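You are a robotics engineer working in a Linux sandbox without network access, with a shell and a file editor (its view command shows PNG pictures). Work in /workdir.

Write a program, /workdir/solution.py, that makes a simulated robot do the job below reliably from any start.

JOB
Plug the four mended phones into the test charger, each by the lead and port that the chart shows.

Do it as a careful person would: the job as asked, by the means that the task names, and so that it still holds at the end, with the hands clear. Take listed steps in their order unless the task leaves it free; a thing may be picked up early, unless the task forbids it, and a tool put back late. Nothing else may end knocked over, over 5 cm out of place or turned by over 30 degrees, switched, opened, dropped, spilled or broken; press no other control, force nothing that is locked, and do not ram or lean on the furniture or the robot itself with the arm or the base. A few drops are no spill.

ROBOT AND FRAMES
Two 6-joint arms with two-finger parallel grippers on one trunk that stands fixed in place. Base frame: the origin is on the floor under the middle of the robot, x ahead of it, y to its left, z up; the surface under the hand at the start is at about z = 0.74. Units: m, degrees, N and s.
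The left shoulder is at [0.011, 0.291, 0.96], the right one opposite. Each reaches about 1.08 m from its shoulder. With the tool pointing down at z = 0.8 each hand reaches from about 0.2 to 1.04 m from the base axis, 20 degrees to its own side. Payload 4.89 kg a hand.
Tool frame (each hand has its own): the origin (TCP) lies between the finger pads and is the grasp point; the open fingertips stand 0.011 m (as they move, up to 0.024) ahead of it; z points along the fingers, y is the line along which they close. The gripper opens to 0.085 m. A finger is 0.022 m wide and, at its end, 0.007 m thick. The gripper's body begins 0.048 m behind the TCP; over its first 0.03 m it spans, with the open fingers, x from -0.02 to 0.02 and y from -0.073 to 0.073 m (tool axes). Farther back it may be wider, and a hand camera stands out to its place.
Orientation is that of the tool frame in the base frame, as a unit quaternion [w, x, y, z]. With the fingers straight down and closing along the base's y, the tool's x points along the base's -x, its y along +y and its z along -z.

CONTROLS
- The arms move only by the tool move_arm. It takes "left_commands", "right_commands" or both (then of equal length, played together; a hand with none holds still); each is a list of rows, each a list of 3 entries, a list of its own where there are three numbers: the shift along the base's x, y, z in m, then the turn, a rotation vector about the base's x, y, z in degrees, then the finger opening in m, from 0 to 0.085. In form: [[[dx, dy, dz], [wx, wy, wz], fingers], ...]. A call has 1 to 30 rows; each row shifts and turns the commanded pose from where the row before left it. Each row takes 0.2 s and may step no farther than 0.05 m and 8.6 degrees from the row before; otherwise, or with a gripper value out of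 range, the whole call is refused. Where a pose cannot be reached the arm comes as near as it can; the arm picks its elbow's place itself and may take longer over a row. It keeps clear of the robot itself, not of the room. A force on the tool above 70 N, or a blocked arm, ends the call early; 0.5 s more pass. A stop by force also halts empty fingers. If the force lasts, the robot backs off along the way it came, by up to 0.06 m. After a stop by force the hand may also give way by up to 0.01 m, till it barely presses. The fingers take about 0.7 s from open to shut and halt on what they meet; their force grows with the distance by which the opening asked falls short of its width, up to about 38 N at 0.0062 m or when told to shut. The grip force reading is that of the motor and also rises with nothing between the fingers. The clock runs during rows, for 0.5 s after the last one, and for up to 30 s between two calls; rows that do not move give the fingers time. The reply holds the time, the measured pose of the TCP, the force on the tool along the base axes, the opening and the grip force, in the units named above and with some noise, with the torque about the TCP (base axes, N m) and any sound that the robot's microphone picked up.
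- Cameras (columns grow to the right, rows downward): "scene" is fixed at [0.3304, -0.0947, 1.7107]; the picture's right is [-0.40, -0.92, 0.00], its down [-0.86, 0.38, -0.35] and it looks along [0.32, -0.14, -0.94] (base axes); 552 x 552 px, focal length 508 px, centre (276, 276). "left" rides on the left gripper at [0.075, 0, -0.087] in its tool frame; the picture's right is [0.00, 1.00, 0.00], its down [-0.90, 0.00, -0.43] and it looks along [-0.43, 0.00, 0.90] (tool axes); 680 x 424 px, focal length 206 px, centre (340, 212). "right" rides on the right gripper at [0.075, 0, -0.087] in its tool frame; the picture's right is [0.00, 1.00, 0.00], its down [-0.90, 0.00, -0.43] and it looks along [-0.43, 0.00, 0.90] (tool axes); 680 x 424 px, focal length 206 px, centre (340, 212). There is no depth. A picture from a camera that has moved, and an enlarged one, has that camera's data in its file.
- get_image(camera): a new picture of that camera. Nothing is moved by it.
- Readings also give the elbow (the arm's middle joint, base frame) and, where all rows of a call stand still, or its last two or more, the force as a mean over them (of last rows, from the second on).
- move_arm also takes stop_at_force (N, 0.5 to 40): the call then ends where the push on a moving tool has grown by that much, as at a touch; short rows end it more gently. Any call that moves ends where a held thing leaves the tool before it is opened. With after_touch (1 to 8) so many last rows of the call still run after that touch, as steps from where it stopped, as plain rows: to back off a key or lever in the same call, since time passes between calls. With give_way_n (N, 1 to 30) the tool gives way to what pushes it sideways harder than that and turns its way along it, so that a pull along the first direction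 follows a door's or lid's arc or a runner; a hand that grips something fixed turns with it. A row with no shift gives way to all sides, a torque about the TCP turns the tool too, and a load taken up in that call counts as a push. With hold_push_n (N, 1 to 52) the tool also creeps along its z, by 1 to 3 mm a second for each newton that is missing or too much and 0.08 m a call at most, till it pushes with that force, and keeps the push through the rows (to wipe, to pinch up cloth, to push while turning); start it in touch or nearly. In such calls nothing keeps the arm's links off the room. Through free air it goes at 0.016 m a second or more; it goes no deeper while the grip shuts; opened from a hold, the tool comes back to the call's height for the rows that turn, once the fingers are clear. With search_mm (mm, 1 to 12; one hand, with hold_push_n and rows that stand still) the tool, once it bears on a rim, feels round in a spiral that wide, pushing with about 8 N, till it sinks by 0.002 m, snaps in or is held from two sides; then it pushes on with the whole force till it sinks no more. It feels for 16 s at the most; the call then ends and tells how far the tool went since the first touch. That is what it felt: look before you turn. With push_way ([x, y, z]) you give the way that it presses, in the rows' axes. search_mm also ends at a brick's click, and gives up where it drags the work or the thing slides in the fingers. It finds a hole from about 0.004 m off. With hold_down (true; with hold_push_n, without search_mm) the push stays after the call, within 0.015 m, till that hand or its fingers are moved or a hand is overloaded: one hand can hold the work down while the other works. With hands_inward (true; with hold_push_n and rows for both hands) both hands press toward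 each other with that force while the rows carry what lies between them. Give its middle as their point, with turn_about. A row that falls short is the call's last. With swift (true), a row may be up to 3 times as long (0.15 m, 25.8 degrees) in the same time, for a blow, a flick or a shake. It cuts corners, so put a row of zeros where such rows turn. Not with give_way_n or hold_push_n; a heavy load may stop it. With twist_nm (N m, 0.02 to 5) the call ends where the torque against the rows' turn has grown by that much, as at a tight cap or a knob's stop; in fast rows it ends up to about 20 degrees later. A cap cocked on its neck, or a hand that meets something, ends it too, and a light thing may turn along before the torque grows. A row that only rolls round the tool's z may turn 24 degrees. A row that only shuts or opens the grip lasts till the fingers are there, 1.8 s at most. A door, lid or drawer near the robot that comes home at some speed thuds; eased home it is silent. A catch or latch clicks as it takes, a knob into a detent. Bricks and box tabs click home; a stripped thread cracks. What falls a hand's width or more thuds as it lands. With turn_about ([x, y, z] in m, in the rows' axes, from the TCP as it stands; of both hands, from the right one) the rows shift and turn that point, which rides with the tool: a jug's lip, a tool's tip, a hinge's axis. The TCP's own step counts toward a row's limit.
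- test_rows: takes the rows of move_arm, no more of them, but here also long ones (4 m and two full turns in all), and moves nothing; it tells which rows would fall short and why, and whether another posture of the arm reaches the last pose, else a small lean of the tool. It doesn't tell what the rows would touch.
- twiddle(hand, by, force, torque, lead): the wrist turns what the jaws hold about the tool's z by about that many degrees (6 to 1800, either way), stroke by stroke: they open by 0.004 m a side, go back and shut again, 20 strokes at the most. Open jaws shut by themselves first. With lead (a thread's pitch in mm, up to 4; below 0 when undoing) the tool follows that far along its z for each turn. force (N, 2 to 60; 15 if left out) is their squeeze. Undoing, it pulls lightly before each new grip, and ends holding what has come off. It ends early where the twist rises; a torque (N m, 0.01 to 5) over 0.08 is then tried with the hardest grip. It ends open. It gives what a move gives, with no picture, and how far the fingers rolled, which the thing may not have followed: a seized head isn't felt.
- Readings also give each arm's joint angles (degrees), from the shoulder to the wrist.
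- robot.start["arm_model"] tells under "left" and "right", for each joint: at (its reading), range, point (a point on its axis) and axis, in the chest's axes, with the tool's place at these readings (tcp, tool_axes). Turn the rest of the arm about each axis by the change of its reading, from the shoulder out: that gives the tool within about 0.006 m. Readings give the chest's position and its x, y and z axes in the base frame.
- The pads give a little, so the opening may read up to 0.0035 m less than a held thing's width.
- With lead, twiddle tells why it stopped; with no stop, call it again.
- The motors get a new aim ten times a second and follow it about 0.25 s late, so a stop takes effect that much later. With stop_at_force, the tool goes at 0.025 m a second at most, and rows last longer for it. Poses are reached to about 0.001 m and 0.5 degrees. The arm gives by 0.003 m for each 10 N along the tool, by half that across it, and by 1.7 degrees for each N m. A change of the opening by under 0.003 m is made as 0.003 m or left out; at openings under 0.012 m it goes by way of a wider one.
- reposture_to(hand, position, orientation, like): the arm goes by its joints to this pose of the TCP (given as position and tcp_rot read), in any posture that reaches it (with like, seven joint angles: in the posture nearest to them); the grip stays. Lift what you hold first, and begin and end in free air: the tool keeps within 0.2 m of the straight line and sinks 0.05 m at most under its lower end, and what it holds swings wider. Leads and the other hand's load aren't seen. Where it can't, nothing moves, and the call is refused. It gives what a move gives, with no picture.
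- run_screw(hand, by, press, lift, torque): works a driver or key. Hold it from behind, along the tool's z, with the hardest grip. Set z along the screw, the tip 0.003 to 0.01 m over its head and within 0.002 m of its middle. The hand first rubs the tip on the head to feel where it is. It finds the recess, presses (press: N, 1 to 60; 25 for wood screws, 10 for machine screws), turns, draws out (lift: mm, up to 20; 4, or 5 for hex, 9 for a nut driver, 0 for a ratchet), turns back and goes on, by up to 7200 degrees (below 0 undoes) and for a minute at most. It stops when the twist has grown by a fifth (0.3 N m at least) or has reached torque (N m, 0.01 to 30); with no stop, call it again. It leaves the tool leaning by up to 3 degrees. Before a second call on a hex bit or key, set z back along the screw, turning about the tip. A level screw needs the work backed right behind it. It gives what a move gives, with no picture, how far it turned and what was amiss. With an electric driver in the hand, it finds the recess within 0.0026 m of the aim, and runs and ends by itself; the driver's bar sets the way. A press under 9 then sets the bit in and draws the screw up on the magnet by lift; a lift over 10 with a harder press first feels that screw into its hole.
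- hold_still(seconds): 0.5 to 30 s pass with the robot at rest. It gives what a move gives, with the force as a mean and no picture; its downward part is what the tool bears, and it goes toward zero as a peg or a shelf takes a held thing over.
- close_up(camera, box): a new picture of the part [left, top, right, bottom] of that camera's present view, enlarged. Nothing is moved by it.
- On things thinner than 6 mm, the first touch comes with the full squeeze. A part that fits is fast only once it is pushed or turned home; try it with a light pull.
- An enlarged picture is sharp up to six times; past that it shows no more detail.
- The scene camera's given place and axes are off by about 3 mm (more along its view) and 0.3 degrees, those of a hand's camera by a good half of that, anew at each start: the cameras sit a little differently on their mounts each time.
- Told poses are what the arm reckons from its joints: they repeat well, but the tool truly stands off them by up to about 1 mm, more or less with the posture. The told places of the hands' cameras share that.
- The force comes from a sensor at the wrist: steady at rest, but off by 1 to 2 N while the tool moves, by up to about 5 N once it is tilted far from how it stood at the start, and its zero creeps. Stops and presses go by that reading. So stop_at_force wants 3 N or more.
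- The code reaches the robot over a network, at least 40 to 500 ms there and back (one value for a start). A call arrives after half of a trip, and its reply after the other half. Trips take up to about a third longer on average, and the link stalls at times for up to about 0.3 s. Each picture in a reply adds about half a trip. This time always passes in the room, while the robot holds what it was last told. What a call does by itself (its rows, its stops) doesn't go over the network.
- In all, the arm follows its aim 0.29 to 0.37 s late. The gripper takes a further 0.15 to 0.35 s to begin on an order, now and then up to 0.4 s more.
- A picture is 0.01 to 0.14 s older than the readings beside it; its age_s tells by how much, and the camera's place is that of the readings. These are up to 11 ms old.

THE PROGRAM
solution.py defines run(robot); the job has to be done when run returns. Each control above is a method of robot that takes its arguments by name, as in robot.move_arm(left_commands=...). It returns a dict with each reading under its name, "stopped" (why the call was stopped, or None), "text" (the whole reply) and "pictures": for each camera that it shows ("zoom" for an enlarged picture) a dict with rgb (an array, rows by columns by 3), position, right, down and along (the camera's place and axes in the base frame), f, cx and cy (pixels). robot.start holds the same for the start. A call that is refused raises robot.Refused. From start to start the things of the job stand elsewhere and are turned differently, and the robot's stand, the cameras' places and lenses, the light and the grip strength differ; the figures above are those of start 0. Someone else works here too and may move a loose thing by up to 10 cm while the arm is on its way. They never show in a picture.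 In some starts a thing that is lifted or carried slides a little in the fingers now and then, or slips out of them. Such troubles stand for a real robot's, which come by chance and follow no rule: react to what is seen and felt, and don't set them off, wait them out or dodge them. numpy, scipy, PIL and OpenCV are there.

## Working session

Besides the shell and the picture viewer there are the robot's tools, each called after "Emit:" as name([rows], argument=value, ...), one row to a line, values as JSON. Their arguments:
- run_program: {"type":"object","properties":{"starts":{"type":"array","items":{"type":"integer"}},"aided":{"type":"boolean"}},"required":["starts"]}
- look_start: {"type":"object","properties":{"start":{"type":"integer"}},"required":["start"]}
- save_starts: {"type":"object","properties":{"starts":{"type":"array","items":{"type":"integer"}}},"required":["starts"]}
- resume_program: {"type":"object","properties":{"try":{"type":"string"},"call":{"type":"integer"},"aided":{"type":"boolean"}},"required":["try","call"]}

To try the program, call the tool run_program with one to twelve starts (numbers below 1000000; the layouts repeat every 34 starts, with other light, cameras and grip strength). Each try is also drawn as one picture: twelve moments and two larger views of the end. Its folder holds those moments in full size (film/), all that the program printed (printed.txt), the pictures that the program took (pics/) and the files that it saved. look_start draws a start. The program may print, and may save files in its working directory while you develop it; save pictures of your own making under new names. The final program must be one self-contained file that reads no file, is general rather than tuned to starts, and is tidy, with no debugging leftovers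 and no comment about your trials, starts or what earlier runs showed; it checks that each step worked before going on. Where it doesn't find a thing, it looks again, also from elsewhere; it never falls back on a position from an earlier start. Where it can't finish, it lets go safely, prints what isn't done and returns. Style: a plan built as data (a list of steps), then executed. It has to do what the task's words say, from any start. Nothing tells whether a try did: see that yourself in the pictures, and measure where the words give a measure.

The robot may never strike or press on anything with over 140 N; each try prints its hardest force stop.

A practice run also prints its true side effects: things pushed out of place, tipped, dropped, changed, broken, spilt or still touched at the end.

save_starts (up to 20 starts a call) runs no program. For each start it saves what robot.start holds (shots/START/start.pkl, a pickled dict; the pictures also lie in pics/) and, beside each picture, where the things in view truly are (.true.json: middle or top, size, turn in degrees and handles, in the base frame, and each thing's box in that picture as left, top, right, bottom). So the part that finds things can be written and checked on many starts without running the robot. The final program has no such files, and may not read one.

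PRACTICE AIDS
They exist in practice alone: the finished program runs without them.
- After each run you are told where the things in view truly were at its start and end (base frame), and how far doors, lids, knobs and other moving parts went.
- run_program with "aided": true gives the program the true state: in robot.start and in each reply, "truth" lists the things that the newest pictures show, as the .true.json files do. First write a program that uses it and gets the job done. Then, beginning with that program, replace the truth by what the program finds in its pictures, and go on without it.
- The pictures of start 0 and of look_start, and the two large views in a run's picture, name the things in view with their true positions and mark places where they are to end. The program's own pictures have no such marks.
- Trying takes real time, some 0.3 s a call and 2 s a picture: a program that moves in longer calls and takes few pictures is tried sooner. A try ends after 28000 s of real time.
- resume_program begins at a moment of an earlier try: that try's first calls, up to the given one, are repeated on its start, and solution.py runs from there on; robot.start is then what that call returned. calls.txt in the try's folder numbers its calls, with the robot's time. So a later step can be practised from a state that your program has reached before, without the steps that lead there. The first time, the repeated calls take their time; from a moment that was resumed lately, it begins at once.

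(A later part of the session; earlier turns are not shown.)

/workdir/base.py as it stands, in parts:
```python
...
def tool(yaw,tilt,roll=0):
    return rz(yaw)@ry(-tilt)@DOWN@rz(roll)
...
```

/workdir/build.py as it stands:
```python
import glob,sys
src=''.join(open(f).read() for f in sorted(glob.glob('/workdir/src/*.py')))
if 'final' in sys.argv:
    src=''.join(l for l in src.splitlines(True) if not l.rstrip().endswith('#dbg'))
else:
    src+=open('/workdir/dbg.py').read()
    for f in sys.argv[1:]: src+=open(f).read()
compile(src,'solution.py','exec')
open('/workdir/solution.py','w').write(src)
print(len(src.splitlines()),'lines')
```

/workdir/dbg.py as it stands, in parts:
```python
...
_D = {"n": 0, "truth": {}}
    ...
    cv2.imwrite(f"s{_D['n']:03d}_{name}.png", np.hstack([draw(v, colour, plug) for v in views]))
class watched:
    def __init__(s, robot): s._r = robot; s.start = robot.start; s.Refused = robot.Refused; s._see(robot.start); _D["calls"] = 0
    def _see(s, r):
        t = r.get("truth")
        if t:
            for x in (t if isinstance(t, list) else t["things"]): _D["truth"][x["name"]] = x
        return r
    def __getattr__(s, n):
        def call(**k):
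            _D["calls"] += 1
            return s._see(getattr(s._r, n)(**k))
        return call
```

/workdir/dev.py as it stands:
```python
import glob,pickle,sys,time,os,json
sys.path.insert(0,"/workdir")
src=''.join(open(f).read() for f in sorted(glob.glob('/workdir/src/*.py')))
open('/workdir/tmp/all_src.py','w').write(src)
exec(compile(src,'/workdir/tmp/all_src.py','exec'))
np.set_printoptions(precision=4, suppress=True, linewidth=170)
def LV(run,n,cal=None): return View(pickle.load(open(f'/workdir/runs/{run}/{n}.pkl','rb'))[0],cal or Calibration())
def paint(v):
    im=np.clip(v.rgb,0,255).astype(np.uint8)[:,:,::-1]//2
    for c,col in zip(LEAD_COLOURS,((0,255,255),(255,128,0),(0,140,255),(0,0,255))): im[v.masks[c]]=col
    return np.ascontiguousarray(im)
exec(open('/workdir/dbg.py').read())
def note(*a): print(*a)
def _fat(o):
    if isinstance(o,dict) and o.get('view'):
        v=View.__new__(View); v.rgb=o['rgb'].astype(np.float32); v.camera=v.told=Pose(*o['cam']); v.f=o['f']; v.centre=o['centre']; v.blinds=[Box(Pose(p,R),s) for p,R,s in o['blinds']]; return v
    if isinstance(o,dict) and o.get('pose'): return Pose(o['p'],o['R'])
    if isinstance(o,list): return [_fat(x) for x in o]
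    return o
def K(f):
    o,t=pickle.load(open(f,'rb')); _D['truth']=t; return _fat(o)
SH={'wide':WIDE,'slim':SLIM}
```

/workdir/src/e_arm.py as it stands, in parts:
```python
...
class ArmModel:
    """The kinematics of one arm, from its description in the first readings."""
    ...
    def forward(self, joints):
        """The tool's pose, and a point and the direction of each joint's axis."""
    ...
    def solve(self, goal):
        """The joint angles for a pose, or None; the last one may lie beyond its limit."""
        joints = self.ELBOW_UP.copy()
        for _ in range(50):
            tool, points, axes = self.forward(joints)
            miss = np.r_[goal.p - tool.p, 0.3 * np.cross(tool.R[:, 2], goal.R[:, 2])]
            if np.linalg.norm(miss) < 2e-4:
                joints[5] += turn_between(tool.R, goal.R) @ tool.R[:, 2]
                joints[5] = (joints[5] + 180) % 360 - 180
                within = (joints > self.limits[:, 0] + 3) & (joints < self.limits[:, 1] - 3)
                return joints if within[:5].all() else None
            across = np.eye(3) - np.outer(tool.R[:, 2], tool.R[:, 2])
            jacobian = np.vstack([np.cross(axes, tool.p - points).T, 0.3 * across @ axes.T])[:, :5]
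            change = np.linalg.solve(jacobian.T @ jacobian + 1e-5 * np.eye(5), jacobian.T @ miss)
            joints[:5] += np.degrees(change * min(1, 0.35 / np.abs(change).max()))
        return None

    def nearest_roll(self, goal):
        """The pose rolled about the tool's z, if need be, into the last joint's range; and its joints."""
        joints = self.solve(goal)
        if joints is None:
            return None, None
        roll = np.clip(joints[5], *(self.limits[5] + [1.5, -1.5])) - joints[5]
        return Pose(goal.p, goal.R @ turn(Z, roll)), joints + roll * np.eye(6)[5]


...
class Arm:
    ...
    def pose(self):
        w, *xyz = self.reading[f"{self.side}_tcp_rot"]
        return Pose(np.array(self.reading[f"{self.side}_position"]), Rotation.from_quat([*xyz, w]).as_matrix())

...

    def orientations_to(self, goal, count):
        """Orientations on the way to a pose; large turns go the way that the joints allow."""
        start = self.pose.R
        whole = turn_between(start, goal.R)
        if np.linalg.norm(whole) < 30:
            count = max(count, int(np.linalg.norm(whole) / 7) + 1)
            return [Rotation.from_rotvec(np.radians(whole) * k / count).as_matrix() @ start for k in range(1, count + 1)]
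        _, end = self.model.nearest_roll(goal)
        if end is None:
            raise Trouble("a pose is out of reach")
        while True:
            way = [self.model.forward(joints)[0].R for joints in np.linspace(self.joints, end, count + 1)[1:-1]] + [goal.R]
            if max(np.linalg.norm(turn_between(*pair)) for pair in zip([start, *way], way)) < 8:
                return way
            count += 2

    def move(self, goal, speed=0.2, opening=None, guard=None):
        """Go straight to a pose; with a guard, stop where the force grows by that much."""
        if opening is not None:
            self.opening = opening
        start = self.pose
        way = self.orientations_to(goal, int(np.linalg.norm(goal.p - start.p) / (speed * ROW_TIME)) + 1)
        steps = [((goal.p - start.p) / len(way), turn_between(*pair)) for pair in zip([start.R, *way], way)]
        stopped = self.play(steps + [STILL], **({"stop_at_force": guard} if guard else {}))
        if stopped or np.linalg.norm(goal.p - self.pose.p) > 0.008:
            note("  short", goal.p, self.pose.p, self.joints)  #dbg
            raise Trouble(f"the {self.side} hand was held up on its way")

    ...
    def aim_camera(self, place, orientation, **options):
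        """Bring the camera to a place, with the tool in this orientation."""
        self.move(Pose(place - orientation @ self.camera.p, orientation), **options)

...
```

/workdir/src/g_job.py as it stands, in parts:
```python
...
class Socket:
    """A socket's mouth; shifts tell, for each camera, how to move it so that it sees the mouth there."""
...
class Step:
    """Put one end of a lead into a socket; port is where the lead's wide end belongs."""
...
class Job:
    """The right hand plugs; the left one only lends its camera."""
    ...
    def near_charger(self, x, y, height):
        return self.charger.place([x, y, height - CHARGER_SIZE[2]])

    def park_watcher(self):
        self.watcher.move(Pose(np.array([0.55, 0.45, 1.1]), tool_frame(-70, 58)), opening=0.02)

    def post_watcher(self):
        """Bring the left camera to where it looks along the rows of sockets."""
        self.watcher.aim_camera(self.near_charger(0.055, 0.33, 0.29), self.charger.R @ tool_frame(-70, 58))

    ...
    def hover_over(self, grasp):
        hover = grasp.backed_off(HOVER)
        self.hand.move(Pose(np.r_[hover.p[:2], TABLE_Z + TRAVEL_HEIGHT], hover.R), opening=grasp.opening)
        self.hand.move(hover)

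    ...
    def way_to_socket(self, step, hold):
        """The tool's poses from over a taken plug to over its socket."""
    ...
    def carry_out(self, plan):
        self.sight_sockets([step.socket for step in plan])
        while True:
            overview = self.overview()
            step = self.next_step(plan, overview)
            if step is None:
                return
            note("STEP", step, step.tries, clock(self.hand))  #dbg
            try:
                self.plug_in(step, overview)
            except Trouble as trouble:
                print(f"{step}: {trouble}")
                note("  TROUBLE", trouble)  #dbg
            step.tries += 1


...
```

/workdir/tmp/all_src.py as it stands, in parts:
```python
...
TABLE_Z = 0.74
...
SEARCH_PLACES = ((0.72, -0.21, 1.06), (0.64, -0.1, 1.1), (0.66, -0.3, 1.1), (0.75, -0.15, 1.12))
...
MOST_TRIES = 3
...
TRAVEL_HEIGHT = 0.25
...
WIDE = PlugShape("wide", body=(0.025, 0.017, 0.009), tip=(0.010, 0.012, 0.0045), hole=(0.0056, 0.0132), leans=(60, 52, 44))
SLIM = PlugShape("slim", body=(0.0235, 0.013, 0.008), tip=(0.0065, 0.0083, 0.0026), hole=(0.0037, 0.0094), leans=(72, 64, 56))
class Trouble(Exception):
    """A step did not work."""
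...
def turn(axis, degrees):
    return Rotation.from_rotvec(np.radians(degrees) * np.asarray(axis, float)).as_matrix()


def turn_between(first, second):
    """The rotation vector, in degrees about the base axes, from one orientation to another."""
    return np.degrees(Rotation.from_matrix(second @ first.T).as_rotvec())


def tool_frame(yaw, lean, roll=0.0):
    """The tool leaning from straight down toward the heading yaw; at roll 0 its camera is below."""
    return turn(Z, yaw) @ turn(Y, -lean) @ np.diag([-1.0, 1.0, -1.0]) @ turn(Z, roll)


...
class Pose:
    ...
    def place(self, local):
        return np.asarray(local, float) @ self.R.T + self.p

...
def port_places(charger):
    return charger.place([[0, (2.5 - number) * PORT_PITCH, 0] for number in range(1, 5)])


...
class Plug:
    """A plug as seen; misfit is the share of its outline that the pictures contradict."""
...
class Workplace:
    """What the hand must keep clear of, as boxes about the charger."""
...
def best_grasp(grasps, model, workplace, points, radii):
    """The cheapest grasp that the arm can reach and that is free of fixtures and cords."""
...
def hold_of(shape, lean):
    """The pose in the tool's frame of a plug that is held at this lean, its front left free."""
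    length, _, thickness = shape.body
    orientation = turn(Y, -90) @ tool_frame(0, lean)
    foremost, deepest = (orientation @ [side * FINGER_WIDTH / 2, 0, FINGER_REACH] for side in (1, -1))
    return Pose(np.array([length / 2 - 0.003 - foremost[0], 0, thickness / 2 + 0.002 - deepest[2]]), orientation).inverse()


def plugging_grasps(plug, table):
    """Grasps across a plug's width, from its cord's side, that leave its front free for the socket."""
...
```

```bash
cd /workdir && python3 - <<'EOF'
s=open('src/e_arm.py').read()
s=s.replace("joints[5] += turn_between(tool.R, goal.R) @ tool.R[:, 2]","joints[5] += turn_between(tool.R, goal.R) @ axes[5]")
s=s.replace("return Pose(goal.p, goal.R @ turn(Z, roll)), joints + roll * np.eye(6)[5]","return Pose(goal.p, turn(self.forward(joints)[2][5], roll) @ goal.R), joints + roll * np.eye(6)[5]")
s=s.replace("            if np.linalg.norm(miss) < 2e-4:","            if np.linalg.norm(miss) < 2e-4 and tool.R[:, 2] @ goal.R[:, 2] > 0:")
a=s.index("        if end is None:\n            raise Trouble(\"a pose is out"); b=s.index("    def move(self")
s=s[:a]+'''        for rows in range(count, count + 100, 2) if end is not None else ():
            way = [self.model.forward(joints)[0].R for joints in np.linspace(self.joints, end, rows + 1)[1:-1]] + [goal.R]
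            if max(np.linalg.norm(turn_between(*pair)) for pair in zip([start, *way], way)) < 8:
                return way
        raise Trouble("a pose is out of reach")

'''+s[b:]
open('src/e_arm.py','w').write(s)
s=open('src/g_job.py').read()
s=s.replace("        while True:\n            overview","        for _ in range(MOST_TRIES * len(plan)):\n            overview")
open('src/g_job.py','w').write(s)
s=open('dbg.py').read()
a=s.index("class watched")
s=s[:a]+'''import signal, faulthandler
def _bark(*a): raise RuntimeError("watchdog: computing for too long")
class watched:
    CAP = 2400
    def __init__(s, robot):
        s._r = robot; s.start = robot.start; s.Refused = robot.Refused; s._see(robot.start); _D["calls"] = 0; s._t0 = _time.time()
        try: signal.signal(signal.SIGVTALRM, _bark); s._sig = True
        except ValueError: s._sig = False
        s._arm()
    def _arm(s):
        if s._sig: signal.setitimer(signal.ITIMER_VIRTUAL, 90)
        faulthandler.dump_traceback_later(900, exit=True, file=open("hang.txt", "w") if not hasattr(watched, "_f") else watched._f)
    def _see(s, r):
        t = r.get("truth")
        if t:
            for x in (t if isinstance(t, list) else t["things"]): _D["truth"][x["name"]] = x
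        return r
    def __getattr__(s, n):
        def call(**k):
            _D["calls"] += 1
            if _time.time() - s._t0 > s.CAP: raise RuntimeError("watchdog: real time is up")
            s._arm()
            return s._see(getattr(s._r, n)(**k))
        return call
'''
s=s.replace('''file=open("hang.txt", "w") if not hasattr(watched, "_f") else watched._f)''','''file=s._hang)''').replace("s._t0 = _time.time()","s._t0 = _time.time(); s._hang = open('hang.txt', 'w')")
open('dbg.py','w').write(s)
EOF
grep -n "while" src/*.py dbg.py; cat > tmp/t6.py <<'EOF'
exec(open('/workdir/dev.py').read())
os.chdir('/workdir/tmp')
# kinematic dry run: all moves of the set-up and of one carry, no pictures
class Fake:
    class Refused(Exception): pass
    def __init__(s,n):
        s.start=pickle.load(open(f'/workdir/shots/{n}/start.pkl','rb')); s.r=dict(s.start); s.m={h:ArmModel(s.start,h) for h in ('left','right')}; s.rows=0
    def move_arm(s,**k):
        h='left' if 'left_commands' in k else 'right'; r=s.r=dict(s.r,stopped=None)
        w,*v=r[h+'_tcp_rot']; P=Pose(np.array(r[h+'_position']),Rotation.from_quat([*v,w]).as_matrix())
        for d,t,o in k[h+'_commands']:
            assert np.linalg.norm(d)<=.05 and np.linalg.norm(t)<=8.6
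            P=Pose(P.p+d,Rotation.from_rotvec(np.radians(t)).as_matrix()@P.R); s.rows+=1
            q=s.m[h].solve(P)
            if q is None or abs(q[5])>175: print('  unreachable row',h,P.p,q)
        x,y,z,w=Rotation.from_matrix(P.R).as_quat(); r[h+'_tcp_rot']=[w,x,y,z]; r[h+'_position']=P.p; r[h+'_width']=o
        r[h+'_joint angles']=np.insert(q,2,0); return r
for n,c in ((0,[.726,-.165,.776]),(0,[.826,-.265,.776]),(0,[.826,-.165,.776]),(0,[.726,-.265,.776])):
    f=Fake(n); j=Job(watched(f)); j.park_watcher(); j.charger=ch=Pose(np.array(c),np.eye(3)); H=j.hand
    ph=ch.place([[.077,y,.11] for y in (.123,.041,-.041,-.123)]); j.workplace=Workplace(ch,ph)
    for p in SEARCH_PLACES: H.move(Pose(np.array(p),tool_frame(0,0)))
    for lean, roll in ((10, -70), (12, 0), (10, 70), (25, 140), (35, 0)):
        o=tool_frame(0, lean, roll); H.aim_camera(ch.place([0.045, 0, 0.06]) - o @ [-0.027, 0, 0.27], o)
    H.aim_camera(j.near_charger(-0.22,.05,.32), tool_frame(0, 62))
    j.post_watcher(); print('post',j.watcher.joints,j.watcher.pose.p); j.park_watcher()
    port=Socket('p',WIDE,Pose(port_places(ch)[0],ch.R)); phone=Socket('q',SLIM,Pose(ph[0],ch.R))
    for sock,head in ((port,20),(port,-40),(phone,-135),(phone,90)):
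        H.aim_camera(j.near_charger(-.12,-.16,.35),tool_frame(0,0))
        pl=Plug(sock.shape,Pose(j.near_charger(-.1,.05,.0045),turn(Z,head)),0)
        g=best_grasp(plugging_grasps(pl,.74),H.model,j.workplace,np.zeros((0,3)),np.zeros(0)); j.hover_over(g); H.move(g.pose)
        for p in j.way_to_socket(Step('red',sock,port),hold_of(sock.shape,sock.shape.leans[0])): H.move(p)
        print(head,g.cost,H.joints,f.rows)
EOF
time timeout 200 python3 tmp/t6.py
```

```text
post [  2.8872  37.8207  78.2551 147.9575  38.6089 -51.4984] [0.82   0.0584 1.048 ]
  unreachable row right [ 0.595  -0.1016  0.9122] [ 17.9043  18.7126 119.1361 167.8248  88.9659 175.7736]
  unreachable row right [ 0.5753 -0.0841  0.9381] [ 20.6391  15.1602 118.8572 164.008   90.3331 178.1422]
  unreachable row right [ 0.5557 -0.0665  0.9641] [  23.4778   11.9167  118.0944  159.957    91.7517 -179.3984]
  unreachable row right [ 0.536 -0.049  0.99 ] [  26.4096    9.0371  116.8567  155.7296   93.2134 -176.8544]
  unreachable row right [ 0.536 -0.049  0.99 ] [  26.4096    9.0371  116.8567  155.7296   93.2134 -176.8544]
20 3.2526065174565133e-15 [ 21.9982  49.7253 108.1069 215.9099 108.9511  11.4317] 229
-40 2.6020852139652106e-15 [ 21.9982  49.7253 108.1069 215.9099 108.9511  11.4317] 308
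-135 0.0 [ 25.0274  51.013   90.8444 212.1183 113.7495   8.2173] 363
90 0.0 [ 25.0274  51.013   90.8444 212.1183 113.7495   8.2173] 429
post [  9.5645  57.8126  42.7937 138.8909  42.454  -43.0857] [ 0.92   -0.0416  1.048 ]
20 3.2526065174565133e-15 [  9.0215  52.3229 100.7257 212.7294  97.8273   4.5488] 231
-40 2.6020852139652106e-15 [  9.0215  52.3229 100.7257 212.7294  97.8273   4.5488] 310
-135 0.0 [ 13.3042  54.2531  83.4296 209.2101 102.6668   4.1849] 363
90 0.0 [ 13.3042  54.2531  83.4296 209.2101 102.6668   4.1849] 429
post [  2.5287  51.4721  53.4236 136.3947  38.4206 -51.9878] [0.92   0.0584 1.048 ]
  unreachable row right [ 0.695  -0.1016  0.9122] [ 14.8534  27.8089 104.5012 162.2033  87.443  175.3663]
  unreachable row right [ 0.6753 -0.0841  0.9381] [ 17.09    24.5272 104.8672 159.3554  88.5595 177.3058]
  unreachable row right [ 0.6557 -0.0665  0.9641] [ 19.4146  21.4629 104.7867 156.2413  89.7218 179.3195]
  unreachable row right [ 0.636 -0.049  0.99 ] [  21.8225   18.6544  104.2616  152.8966   90.9262 -178.595 ]
  unreachable row right [ 0.636 -0.049  0.99 ] [  21.8225   18.6544  104.2616  152.8966   90.9262 -178.595 ]
20 3.2526065174565133e-15 [ 18.4991  55.2075  92.4677 206.3302 105.9713   9.5083] 234
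-40 2.6020852139652106e-15 [ 18.4991  55.2075  92.4677 206.3302 105.9713   9.5083] 313
-135 0.0 [ 21.5267  58.917   72.7424 202.3953 110.4494   6.9563] 366
90 0.0 [ 21.5267  58.917   72.7424 202.3953 110.4494   6.9563] 432
post [ 10.8708  43.3162  70.2039 152.9008  43.2726 -41.59  ] [ 0.82   -0.0416  1.048 ]
20 3.2526065174565133e-15 [ 10.9456  47.4227 116.7486 223.7039  99.4872   5.5334] 230
-40 2.6020852139652106e-15 [ 10.9456  47.4227 116.7486 223.7039  99.4872   5.5334] 309
-135 0.0 [ 15.724   46.7961 101.2161 219.3501 104.9608   4.9782] 362
90 0.0 [ 15.724   46.7961 101.2161 219.3501 104.9608   4.9782] 428
real	0m4.030s
user	0m3.925s
sys	0m0.112s
```

```bash
cd /workdir && python3 - <<'EOF'
s=open('src/e_arm.py').read()
s=s.replace('''    def nearest_roll(self, goal):
        """The pose rolled about the tool's z, if need be, into the last joint's range; and its joints."""
        joints = self.solve(goal)
        if joints is None:
            return None, None
''','''    def nearest_roll(self, goal, now=0.0):
        """The pose rolled, if need be, into the range of the last joint, which is at now; and its joints."""
        joints = self.solve(goal)
        if joints is None:
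            return None, None
        if abs(joints[5] - now) > 320:
            joints[5] -= 360 * np.sign(joints[5])
''')
s=s.replace("    def orientations_to(self, goal, count):","    def orientations_to(self, goal, end, count):")
s=s.replace('''        _, end = self.model.nearest_roll(goal)
        for rows in range(count, count + 100, 2) if end is not None else ():''','''        for rows in range(count, count + 100, 2):''')
s=s.replace('''        start = self.pose
        way = self.orientations_to(goal, int(''','''        start = self.pose
        goal, end = self.model.nearest_roll(goal, self.joints[5])
        if goal is None:
            raise Trouble("a pose is out of reach")
        way = self.orientations_to(goal, end, int(''')
s=s.replace('''                return way
        raise Trouble("a pose is out of reach")''','''                return way
        raise Trouble("a turn cannot be made")''')
open('src/e_arm.py','w').write(s)
s=open('src/g_job.py').read()
s=s.replace('''        self.hand.move(Pose(np.r_[hover.p[:2], TABLE_Z + TRAVEL_HEIGHT], hover.R), opening=grasp.opening)
''','''        short_of_limit = hover.R @ turn(Z, -0.1 * self.hand.model.solve(grasp.pose)[5])
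        self.hand.move(Pose(np.r_[hover.p[:2], TABLE_Z + TRAVEL_HEIGHT], short_of_limit), opening=grasp.opening)
''')
open('src/g_job.py','w').write(s)
EOF
timeout 200 python3 tmp/t6.py | grep -c unreach; sed -i 's/CAP = 2400/CAP = 900/' dbg.py; python3 build.py
```

```text
0
1322 lines
```

Emit:
run_program(starts=[0,1], aided=true)

```text
start 0: the program ran to its end; ended at 784 s after 422 calls; force stops 0; side effects: none; picture: runs/013_start0/film.png
truly, at the start (base frame, m): yellow lead middle [0.534, -0.126, 0.743]; wide yellow plug middle [0.627, -0.091, 0.744], turned -80.0 degrees; slim yellow plug middle [0.636, -0.139, 0.744], turned -86.0 degrees; blue lead middle [0.534, -0.196, 0.742]; wide blue plug middle [0.636, -0.194, 0.744], turned -104.0 degrees; slim blue plug middle [0.624, -0.243, 0.744], turned -104.0 degrees; orange lead middle [0.483, -0.274, 0.742]; wide orange plug middle [0.584, -0.284, 0.744], turned -110.0 degrees; slim orange plug middle [0.566, -0.331, 0.744], turned -110.0 degrees; red lead middle [0.644, 0.032, 0.742]; wide red plug middle [0.741, 0.064, 0.744], turned -86.0 degrees; slim red plug middle [0.744, 0.014, 0.744], turned -86.0 degrees; plus contact middle [0.622, 0.121, 0.755], turned -90.0 degrees; heat sensor middle [0.686, 0.115, 0.755], turned -90.0 degrees; white phone middle [0.803, -0.042, 0.816], turned -90.0 degrees; bridge contact middle [0.556, 0.121, 0.755], turned -90.0 degrees
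truly, at the end (base frame, m): yellow lead middle [0.801, -0.077, 0.869]; wide yellow plug middle [0.726, -0.099, 0.788], turned 89.0 degrees; slim yellow plug middle [0.803, -0.124, 0.899], turned 88.0 degrees; blue lead middle [0.712, -0.084, 0.785]; wide blue plug middle [0.726, -0.143, 0.789], turned 91.0 degrees; slim blue plug middle [0.589, -0.126, 0.747], turned 112.0 degrees; orange lead middle [0.689, -0.134, 0.805]; wide orange plug middle [0.727, -0.187, 0.789], turned 91.0 degrees; slim orange plug middle [0.579, -0.182, 0.748], turned 80.0 degrees; red lead middle [0.644, 0.032, 0.742]; wide red plug middle [0.741, 0.064, 0.744], turned -86.0 degrees; slim red plug middle [0.744, 0.014, 0.744], turned -86.0 degrees; black phone middle [0.803, -0.206, 0.816], turned -90.0 degrees; pink phone middle [0.803, -0.124, 0.816], turned -90.0 degrees; white phone middle [0.803, -0.042, 0.816], turned -90.0 degrees; green phone middle [0.803, -0.288, 0.816], turned -90.0 degrees
the blue lead into port 2: the plug cannot be taken as it lies
the blue lead into the white phone: the plug cannot be taken as it lies
the blue lead into the white phone: the plug cannot be taken as it lies
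the blue lead into the white phone: the plug cannot be taken as it lies
the orange lead into the green phone: the plug sits askew in the fingers
the orange lead into the green phone: the plug cannot be taken as it lies
the orange lead into the green phone: the plug does not go in
the red lead into port 4: the plug cannot be taken as it lies
the red lead into port 4: the plug cannot be taken as it lies
the red lead into port 4: the plug cannot be taken as it lies
Not done: the blue lead into the white phone.
Not done: the orange lead into the green phone.
Not done: the red lead into port 4.
Not done: the red lead into the black phone.

start 1: the program ran to its end; ended at 637 s after 334 calls; force stops 0; side effects: none; picture: runs/013_start1/film.png
truly, at the start (base frame, m): yellow lead middle [0.618, -0.088, 0.744]; wide yellow plug middle [0.718, -0.072, 0.745], turned -94.0 degrees; slim yellow plug middle [0.713, -0.122, 0.744], turned -96.0 degrees; blue lead middle [0.659, -0.188, 0.742]; wide blue plug middle [0.76, -0.174, 0.744], turned -96.0 degrees; slim blue plug middle [0.754, -0.224, 0.744], turned -96.0 degrees; orange lead middle [0.679, -0.391, 0.742]; wide orange plug middle [0.771, -0.348, 0.744], turned -79.0 degrees; slim orange plug middle [0.78, -0.397, 0.744], turned -79.0 degrees; red lead middle [0.653, -0.041, 0.742]; wide red plug middle [0.738, 0.015, 0.744], turned -70.0 degrees; slim red plug middle [0.755, -0.032, 0.744], turned -71.0 degrees; minus contact middle [0.656, 0.169, 0.755], turned -90.0 degrees; bridge contact middle [0.656, 0.121, 0.755], turned -90.0 degrees; bridge contact middle [0.722, 0.169, 0.755], turned -90.0 degrees; plus contact middle [0.722, 0.121, 0.755], turned -90.0 degrees
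truly, at the end (base frame, m): yellow lead middle [0.878, -0.076, 0.884]; wide yellow plug middle [0.826, -0.099, 0.788], turned 90.0 degrees; slim yellow plug middle [0.903, -0.124, 0.899], turned 90.0 degrees; blue lead middle [0.817, -0.078, 0.793]; wide blue plug middle [0.826, -0.143, 0.788], turned 92.0 degrees; slim blue plug middle [0.742, -0.155, 0.746], turned 142.0 degrees; orange lead middle [0.853, -0.222, 0.856]; wide orange plug middle [0.826, -0.187, 0.789], turned 89.0 degrees; slim orange plug middle [0.903, -0.288, 0.899], turned 91.0 degrees; red lead middle [0.653, -0.041, 0.742]; wide red plug middle [0.738, 0.015, 0.744], turned -70.0 degrees; slim red plug middle [0.755, -0.032, 0.744], turned -70.0 degrees; pink phone middle [0.903, -0.124, 0.816], turned -90.0 degrees; black phone middle [0.903, -0.206, 0.816], turned -90.0 degrees; white phone middle [0.903, -0.042, 0.816], turned -90.0 degrees; green phone middle [0.903, -0.288, 0.816], turned -90.0 degrees
the blue lead into the white phone: the plug cannot be taken as it lies
the blue lead into the white phone: the plug cannot be taken as it lies
the blue lead into the white phone: the plug cannot be taken as it lies
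the red lead into port 4: a pose is out of reach
the red lead into port 4: the plug cannot be taken as it lies
the red lead into port 4: a pose is out of reach
Not done: the blue lead into the white phone.
Not done: the red lead into port 4.
Not done: the red lead into the black phone.
```

```bash
cd /workdir; cut -c1-210 runs/013_start0/log.txt
```

```text
charger [ 0.7224 -0.168   0.776 ]
fixture (array([ 0.7254, -0.1644,  0.7759]), np.float64(-0.017104313045457075), array([[ 0.8025, -0.0414,  0.8858],
       [ 0.8025, -0.1233,  0.8858],
       [ 0.8025, -0.2053,  0.8858],
       [ 0.8026, -0.2874,  0.8858]]), array([ 1.8697,  1.0164, -0.7695, -0.2939,  0.1243,  0.0389]))
chart [(1, 'yellow', 'pink'), (2, 'blue', 'white'), (3, 'orange', 'green'), (4, 'red', 'black')]
sight left port 1 [-0.2678  0.3093 -0.2634]
sight left the pink phone [-0.7033  0.1544 -0.4182]
sight left port 2 [-0.4213  0.2524 -0.2147]
sight left the white phone [-0.5021  0.171  -0.3224]
sight left port 3 [-0.5484  0.2654 -0.2491]
sight left the green phone [-1.0504  0.0251 -0.2431]
sight left port 4 [-0.6824  0.2201 -0.1955]
sight left the black phone [-0.8854  0.0944 -0.3805]
sight right the green phone [-0.1965 -0.2515 -0.4625]
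sight right the black phone [-0.105  -0.3767 -0.2425]
sight right the pink phone [-0.1088 -0.3991 -0.2433]
sight right the white phone [-0.1447 -0.4597 -0.3304]
sight right port 4 [-0.1383 -0.2065 -0.2146]
sight right port 3 [-0.2765 -0.2224 -0.4347]
sight right port 2 [-0.2182 -0.101  -0.3498]
sight right port 1 [-0.0812 -0.5656 -0.1169]
burdens [('yellow', (0, True, 0)), ('blue', (0, True, 0)), ('orange', (0, True, 0)), ('red', (0, True, 1))]
STEP the yellow lead into port 1 0 (73.0, 6, 48)
  kept 1 survey
  spot [ 0.6245 -0.0917  0.7438] 0.1 0.38 wide p[ 0.6253 -0.0915  0.7441] head 10 pitch 2 roll 5 | wide yellow plug err [-0.8 -0.4  0.1]
  spot [ 0.635  -0.1394  0.744 ] 0.2 0.12 wide p[ 0.635  -0.1397  0.7433] head 2 pitch 0 roll 38 | slim yellow plug err [ 0.  -0.6 -0.7]
  spot [0.7424 0.123  0.7593] 0.36 0.29 wide p[0.7444 0.1276 0.7552] head -81 pitch -22 roll 58 | wide red plug err [ 3.6 62.7 10.9]
  spot [0.7428 0.1024 0.7575] 0.44 0.43 wide p[0.7432 0.1124 0.7568] head -82 pitch -16 roll 61 | wide red plug err [ 2.3 47.5 12.5]
  grasp (np.float64(3.6), 0.029)
  hover 0.09 wide p[ 0.6255 -0.091   0.7447] head 10 pitch 2 roll 2 | wide yellow plug err [-0.5  0.2  0.8]
  closed 0.0171 [-0.7022 -0.8314 -0.8414]
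  kept 4 inspect
  inspect 0.06 [ 1.4488 -0.0549 -0.3149] [ 0.4 -3.4  5. ] wide p[ 0.7253 -0.0991  0.8225] head 9 pitch -87 roll 0 | wide yellow plug err [-0.6 -0.1 -0.5]
  kept 6 inspect
  inspect 0.08 [ 0.0515 -0.4273  0.2528] [ 0.2  0.2 -0.2] wide p[ 0.7255 -0.0978  0.8235] head 58 pitch -90 roll 0 | wide yellow plug err [-0.5  0.2 -0.5]
  arm snap stopped in row 21 (right hand): the force on the tool changed by as much as was asked; the commanded pose now 
  push 20 [ 9.9261 -0.4319 -0.3679] [2.6, 1.1, 1.4] 0.0171
  seated 0.07 [ 0.0343 -0.1034 -0.3344]
burdens [('yellow', (0, False, 0)), ('blue', (0, True, 0)), ('orange', (0, True, 0)), ('red', (0, True, 1))]
STEP the yellow lead into the pink phone 0 (152.4, 13, 85)
  kept 9 survey
  spot [ 0.6067 -0.0878  0.7435] 0.1 1.0 slim p[ 0.6035 -0.0887  0.7437] head -161 pitch -2 roll 4 | slim yellow plug err [ 0.2  0.5 -1.2]
  spot [0.743  0.1019 0.7571] 0.49 1.0 slim p[0.7428 0.111  0.7581] head -84 pitch -14 roll 63 | wide red plug err [ 1.7 47.7 14.3]
  grasp (np.float64(1.9), 0.025)
  hover 0.09 slim p[ 0.6028 -0.0889  0.7442] head -161 pitch 0 roll 2 | slim yellow plug err [-0.4  0.4 -0.8]
  closed 0.0132 [ 0.1543 -0.1758 -1.1549]
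  kept 12 inspect
  inspect 0.13 [-0.14   -0.5861  0.1272] [-1.2  0.  -2.4] slim p[ 0.8032 -0.1235  0.9298] head -73 pitch -89 roll 1 | slim yellow plug err [-0.8  0.5 -0.4]
  arm snap stopped in row 19 (right hand): the force on the tool changed by as much as was asked; the commanded pose now 
  push 20 [ 6.4104  0.0491 -0.3903] [1.4, 1.5, 2.8] 0.0132
  seated 0.08 [-0.8028 -0.0835 -0.0753]
burdens [('blue', (0, True, 0)), ('orange', (0, True, 0)), ('red', (0, True, 1))]
STEP the blue lead into port 2 0 (214.0, 16, 118)
  kept 15 survey
  spot [ 0.6332 -0.1938  0.7438] 0.07 0.31 wide p[ 0.634  -0.1943  0.7442] head -14 pitch 1 roll 13 | wide blue plug err [-1.  -0.5  0.2]
  spot [ 0.6223 -0.2429  0.7438] 0.22 0.08 wide p[ 0.6225 -0.2427  0.7429] head -14 pitch -1 roll 59 | slim blue plug err [-0.5  0.1 -1.1]
  grasp None
  TROUBLE the plug cannot be taken as it lies
burdens [('blue', (0, True, 0)), ('orange', (0, True, 0)), ('red', (0, True, 1))]
STEP the blue lead into port 2 1 (227.9, 19, 126)
  kept 17 survey
  spot [ 0.6332 -0.1943  0.7444] 0.08 0.3 wide p[ 0.6341 -0.1944  0.7439] head -14 pitch 1 roll 2 | wide blue plug err [-1.  -0.6 -0. ]
  spot [ 0.6222 -0.243   0.7442] 0.17 0.09 wide p[ 0.6223 -0.2429  0.7432] head -15 pitch 1 roll 86 | slim blue plug err [-0.8 -0.2 -0.7]
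  grasp (np.float64(2.0), 0.029)
  hover 0.1 wide p[ 0.6343 -0.1942  0.744 ] head -14 pitch 1 roll 0 | wide blue plug err [-0.7 -0.4 -0. ]
  arm None stopped in row 14 (right hand): the force on the tool changed by as much as was asked; the commanded pose now 
  closed 0.0168 [-1.287   0.9491 -0.2802]
  kept 20 inspect
  inspect 0.09 [ 1.0389  0.7262 -1.1585] [ 0.4 -1.  -2.4] wide p[ 0.7241 -0.1425  0.823 ] head 26 pitch -89 roll 1 | wide blue plug err [-0.9  0.5 -1. ]
  arm None stopped in row 16 (right hand): the force on the tool changed by as much as was asked; the commanded pose now 
  push 20 [ 2.8872  0.7822 -0.7715] [-0.7, 2.0, 0.8] 0.0171
  arm None stopped in row 16 (right hand): the force on the tool changed by as much as was asked; the commanded pose now 
  push 20 [2.8818 0.761  0.1338] [-0.6, 2.2, 1.0] 0.0171
  arm None stopped in row 16 (right hand): the force on the tool changed by as much as was asked; the commanded pose now 
  push 20 [ 3.1152  0.4544 -0.896 ] [1.8, 1.3, 1.2] 0.0168
  arm snap stopped in row 22 (right hand): the force on the tool changed by as much as was asked; the commanded pose now 
  push 32 [11.6727  1.0327 -0.7743] [-1.1, 1.9, 2.8] 0.0171
  seated 0.09 [ 0.2163  0.265  -0.881 ]
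burdens [('blue', (0, False, 0)), ('orange', (0, True, 0)), ('red', (0, True, 1))]
STEP the blue lead into the white phone 0 (329.6, 23, 177)
  kept 23 survey
  spot [ 0.5902 -0.124   0.7453] 0.1 1.0 slim p[ 0.586  -0.1257  0.7455] head -156 pitch -1 roll 88 | slim blue plug err [-0.3  0.6 -0.4]
  grasp None
  TROUBLE the plug cannot be taken as it lies
burdens [('blue', (0, False, 0)), ('orange', (0, True, 0)), ('red', (0, True, 1))]
STEP the blue lead into the white phone 1 (341.8, 25, 185)
  kept 25 survey
  spot [ 0.5901 -0.1237  0.746 ] 0.1 1.0 slim p[ 0.5864 -0.1252  0.7458] head -157 pitch -1 roll 88 | slim blue plug err [ 0.1  1.1 -0.2]
  grasp None
  TROUBLE the plug cannot be taken as it lies
burdens [('blue', (0, False, 0)), ('orange', (0, True, 0)), ('red', (0, True, 1))]
STEP the blue lead into the white phone 2 (353.6, 26, 193)
  kept 27 survey
  spot [ 0.5895 -0.1243  0.7455] 0.08 1.0 slim p[ 0.5859 -0.1258  0.7453] head -157 pitch -1 roll 89 | slim blue plug err [-0.5  0.5 -0.7]
  grasp None
  TROUBLE the plug cannot be taken as it lies
burdens [('orange', (0, True, 0)), ('red', (0, True, 1))]
STEP the orange lead into port 3 0 (364.9, 27, 201)
  kept 29 survey
  spot [ 0.5808 -0.2843  0.7431] 0.09 0.3 wide p[ 0.5816 -0.2841  0.7443] head -20 pitch 1 roll 5 | wide orange plug err [-1.4 -0.5  0.3]
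  spot [ 0.5646 -0.3313  0.7433] 0.2 0.11 wide p[ 0.5643 -0.331   0.7438] head -21 pitch 1 roll 56 | slim orange plug err [-0.8 -0.4 -0.2]
  grasp (np.float64(3.3), 0.029)
  hover 0.08 wide p[ 0.5822 -0.2838  0.7449] head -20 pitch 0 roll 3 | wide orange plug err [-0.8 -0.2  0.9]
  closed 0.0176 [ 0.839   1.002  -1.2811]
  kept 32 inspect
  inspect 0.15 [ 1.2973 -0.1711 -0.5447] [-0.4 -0.   3.4] wide p[ 0.7255 -0.1875  0.8217] head -129 pitch -90 roll 0 | wide orange plug err [-1.5  0.5 -1.3]
  arm snap stopped in row 21 (right hand): the force on the tool changed by as much as was asked; the commanded pose now 
  push 20 [ 9.6722 -0.2607 -0.5645] [-1.9, 1.4, 1.8] 0.0171
  seated 0.17 [ 0.0837 -0.0483 -0.2998]
burdens [('orange', (0, False, 0)), ('red', (0, True, 1))]
STEP the orange lead into the green phone 0 (436.6, 33, 233)
  kept 35 survey
  spot [ 0.5662 -0.1803  0.7429] 0.09 1.0 slim p[ 0.5627 -0.182   0.7436] head -149 pitch 2 roll 15 | slim orange plug err [-0.6  0.4 -0.4]
  spot [0.6857 0.1105 0.7576] 0.28 1.0 slim p[0.6853 0.1147 0.7574] head -178 pitch 77 roll 1 | wide red plug err [-55.6  50.7  12.7]
  grasp (np.float64(3.5), 0.025)
  hover 0.11 slim p[ 0.5626 -0.1822  0.7432] head -149 pitch 0 roll 11 | slim orange plug err [-0.7  0.2 -0.8]
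  closed 0.0132 [ 1.3286 -0.6417 -0.1165]
  kept 38 inspect
  inspect 0.18 [-0.3454 -0.2012 -1.0102] [-0.9 -0.8  2.9] slim p[ 0.801  -0.2871  0.9297] head -35 pitch -89 roll 1 | slim orange plug err [-1.1 -0.1 -0.5]
  arm None stopped in row 15 (right hand): the force on the tool changed by as much as was asked; the commanded pose now 
  push 20 [1.6549 0.0586 0.2825] [1.4, 0.4, 2.0] 0.0132
  arm None stopped in row 15 (right hand): the force on the tool changed by as much as was asked; the commanded pose now 
  push 20 [ 1.9879 -0.0762  1.1657] [0.1, 1.4, 2.1] 0.0132
  arm None stopped in row 15 (right hand): the force on the tool changed by as much as was asked; the commanded pose now 
  push 20 [ 1.812   0.1059 -0.7463] [1.6, 1.2, 3.1] 0.0132
  kept 40 inspect
  inspect 0.22 [ 0.8655 -0.2534 -3.9717] [ -1.8 -29.5   0.6] slim p[ 0.7988 -0.2878  0.9268] head -3 pitch -61 roll 2 | slim orange plug err [-4.5  0.2 -0.5]
  kept 42 inspect
  inspect 0.28 [ 2.4804 -0.2173  5.7999] [10.5 17.7 52. ] slim p[ 0.808  -0.288   0.9268] head 176 pitch -70 roll 17 | slim orange plug err [ 1.3 -0.  -1.5]
  kept 44 inspect
  inspect 0.14 [ 0.0828  1.4562 -1.4485] [  2.4   4.6 -51.1] slim p[ 0.8016 -0.2858  0.9288] head 127 pitch -85 roll 0 | slim orange plug err [-0.4  0.2 -0.4]
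  arm None stopped in row 13 (right hand): the force on the tool changed by as much as was asked; the commanded pose now 
  push 20 [-0.2122 -0.2087 -0.0311] [0.8, 1.5, 1.9] 0.0132
  arm None stopped in row 13 (right hand): the force on the tool changed by as much as was asked; the commanded pose now 
  push 20 [-0.0725  0.4913 -0.0366] [1.6, 0.9, 2.4] 0.0132
  arm None stopped in row 14 (right hand): the force on the tool changed by as much as was asked; the commanded pose now 
  push 20 [-0.2273 -1.0633 -0.1985] [1.4, 1.4, 2.8] 0.0132
  kept 46 inspect
  inspect 0.22 [ 0.0541  0.7899 -4.0328] [ -3.  -23.8   4.4] slim p[ 0.7989 -0.2867  0.9282] head -4 pitch -66 roll 3 | slim orange plug err [-4.4  0.4 -0.1]
  kept 48 inspect
  inspect 0.25 [ 0.9898 -0.5975  1.6534] [  0.2   5.9 -12.8] slim p[ 0.8036 -0.2873  0.9275] head 171 pitch -84 roll 0 | slim orange plug err [-2.3  0.7  0.2]
  kept 50 inspect
  inspect 0.26 [-0.5908  0.7619 -3.4159] [ -0.5   1.8 -58.8] slim p[ 0.7991 -0.2875  0.9296] head 174 pitch -88 roll 1 | slim orange plug err [-5.9  0.5  0.3]
  askew -0.017336461969177097
  TROUBLE the plug sits askew in the fingers
burdens [('orange', (0, False, 0)), ('red', (0, True, 1))]
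STEP the orange lead into the green phone 1 (583.4, 48, 312)
  kept 52 survey
  spot [ 0.5732 -0.1833  0.7445] 0.07 1.0 slim p[ 0.5695 -0.1836  0.7449] head -172 pitch -10 roll 56 | slim orange plug err [-0.8 -0.5 -1. ]
  spot [0.6857 0.1098 0.7557] 0.51 1.0 slim p[0.6863 0.1147 0.7546] head -150 pitch 76 roll 8 | wide red plug err [-54.5  50.8   9.8]
  grasp None
  TROUBLE the plug cannot be taken as it lies
burdens [('orange', (0, False, 0)), ('red', (0, True, 1))]
STEP the orange lead into the green phone 2 (595.5, 50, 320)
  kept 54 survey
  spot [ 0.5731 -0.1828  0.7453] 0.07 1.0 slim p[ 0.5693 -0.1833  0.7449] head -173 pitch -10 roll 46 | slim orange plug err [-0.9 -0.2 -1. ]
  grasp (np.float64(10.2), 0.02)
  hover 0.07 slim p[ 0.5694 -0.1835  0.7448] head -172 pitch -11 roll 46 | slim orange plug err [-0.8 -0.4 -1. ]
  closed 0.014 [ 0.7803  0.2665 -1.3702]
  kept 57 inspect
  inspect 0.31 [-0.8789  0.5416 -2.5778] [ 2.2 10.6  3.9] slim p[ 0.8002 -0.2874  0.9298] head 172 pitch -79 roll 2 | slim orange plug err [-1.6  0.6  0.5]
  kept 59 inspect
  inspect 0.23 [-0.0985 -1.0519  0.3562] [-1.8  0.4  3.8] slim p[ 0.8029 -0.2878  0.9294] head -107 pitch -88 roll 2 | slim orange plug err [-1.1  0.2  0.2]
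  arm None stopped in row 15 (right hand): the force on the tool changed by as much as was asked; the commanded pose now 
  push 20 [ 1.9482 -0.7328 -0.5732] [0.3, 0.7, 4.3] 0.0137
  arm None stopped in row 13 (right hand): the force on the tool changed by as much as was asked; the commanded pose now 
  push 20 [-0.4317  0.4524  0.0004] [2.0, 0.7, 2.1] 0.0137
  arm None stopped in row 14 (right hand): the force on the tool changed by as much as was asked; the commanded pose now 
  push 20 [ 2.1771 -0.368  -1.5043] [1.4, -0.1, 2.8] 0.0137
  kept 61 inspect
  inspect 0.28 [-0.3182  0.0288  0.2397] [-0.4 -0.4 -1.3] slim p[ 0.8029 -0.287   0.9281] head -137 pitch -90 roll 0 | slim orange plug err [-1.1 -0.  -0.1]
  arm None stopped in row 13 (right hand): the force on the tool changed by as much as was asked; the commanded pose now 
  push 20 [-0.2052  0.4395  0.2957] [1.3, 1.4, 4.1] 0.0137
  arm None stopped in row 13 (right hand): the force on the tool changed by as much as was asked; the commanded pose now 
  push 20 [ 0.0309  1.0094 -0.2134] [1.3, 1.8, 1.5] 0.0137
  arm None stopped in row 13 (right hand): the force on the tool changed by as much as was asked; the commanded pose now 
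  push 20 [-0.0742 -0.4658 -0.1217] [1.5, 1.1, 3.9] 0.0137
  kept 63 inspect
  inspect 0.22 [-0.2783 -0.4001  0.6291] [-0.5 -4.1 -1.2] slim p[ 0.8036 -0.2877  0.9279] head -6 pitch -87 roll 0 | slim orange plug err [-1.4 -0.7 -0.3]
  arm None stopped in row 15 (right hand): the force on the tool changed by as much as was asked; the commanded pose now 
  push 20 [ 2.0539 -0.8119 -0.0509] [1.3, 0.4, 3.7] 0.0132
  arm None stopped in row 14 (right hand): the force on the tool changed by as much as was asked; the commanded pose now 
  push 20 [-0.4499  0.3917  1.1334] [1.8, 0.8, 0.4] 0.0132
  arm None stopped in row 13 (right hand): the force on the tool changed by as much as was asked; the commanded pose now 
  push 20 [ 0.4329 -0.2419 -1.9872] [2.0, 1.0, 3.7] 0.0132
  TROUBLE the plug does not go in
burdens [('red', (0, True, 1))]
STEP the red lead into port 4 0 (740.1, 59, 398)
  kept 65 survey
  spot [0.7377 0.0642 0.7444] 0.08 0.31 wide p[0.7393 0.0642 0.7437] head 3 pitch 2 roll 8 | wide red plug err [-0.7  0.3 -0.3]
  spot [0.7426 0.0145 0.7437] 0.25 0.1 wide p[0.7422 0.0146 0.7425] head 3 pitch 0 roll 71 | slim red plug err [-0.8  0.7 -1.5]
  spot [0.6363 0.1209 0.7619] 0.51 0.43 wide p[0.6283 0.1222 0.7581] head 0 pitch -7 roll 55 | wide red plug err [-111.7   58.2   13.9]
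  grasp None
  TROUBLE the plug cannot be taken as it lies
burdens [('red', (0, True, 1))]
STEP the red lead into port 4 1 (754.4, 63, 406)
  kept 67 survey
  spot [0.7389 0.0642 0.7438] 0.07 0.3 wide p[0.7391 0.0641 0.744 ] head 3 pitch 4 roll 8 | wide red plug err [-0.9  0.1  0.1]
  spot [0.7427 0.0143 0.7436] 0.26 0.1 wide p[0.7424 0.0146 0.7431] head 3 pitch 6 roll 50 | slim red plug err [-0.6  0.6 -0.8]
  spot [0.7236 0.0627 0.7451] 0.07 0.31 wide p[0.7391 0.0641 0.744 ] head 3 pitch 3 roll 8 | wide red plug err [-0.9  0.1  0.1]
  grasp None
  TROUBLE the plug cannot be taken as it lies
burdens [('red', (0, True, 1))]
STEP the red lead into port 4 2 (769.1, 68, 414)
  kept 69 survey
  spot [0.7386 0.0645 0.7434] 0.07 0.29 wide p[0.739  0.0643 0.7438] head 3 pitch 2 roll 3 | wide red plug err [-1.   0.4 -0.1]
  spot [0.7423 0.0144 0.7434] 0.17 0.1 wide p[0.7417 0.0145 0.7429] head 3 pitch 0 roll 74 | slim red plug err [-1.3  0.6 -1.1]
  spot [0.7254 0.0635 0.7447] 0.07 0.29 wide p[0.739  0.0643 0.7438] head 3 pitch 2 roll 4 | wide red plug err [-1.   0.4 -0.1]
  grasp None
  TROUBLE the plug cannot be taken as it lies
burdens []
```

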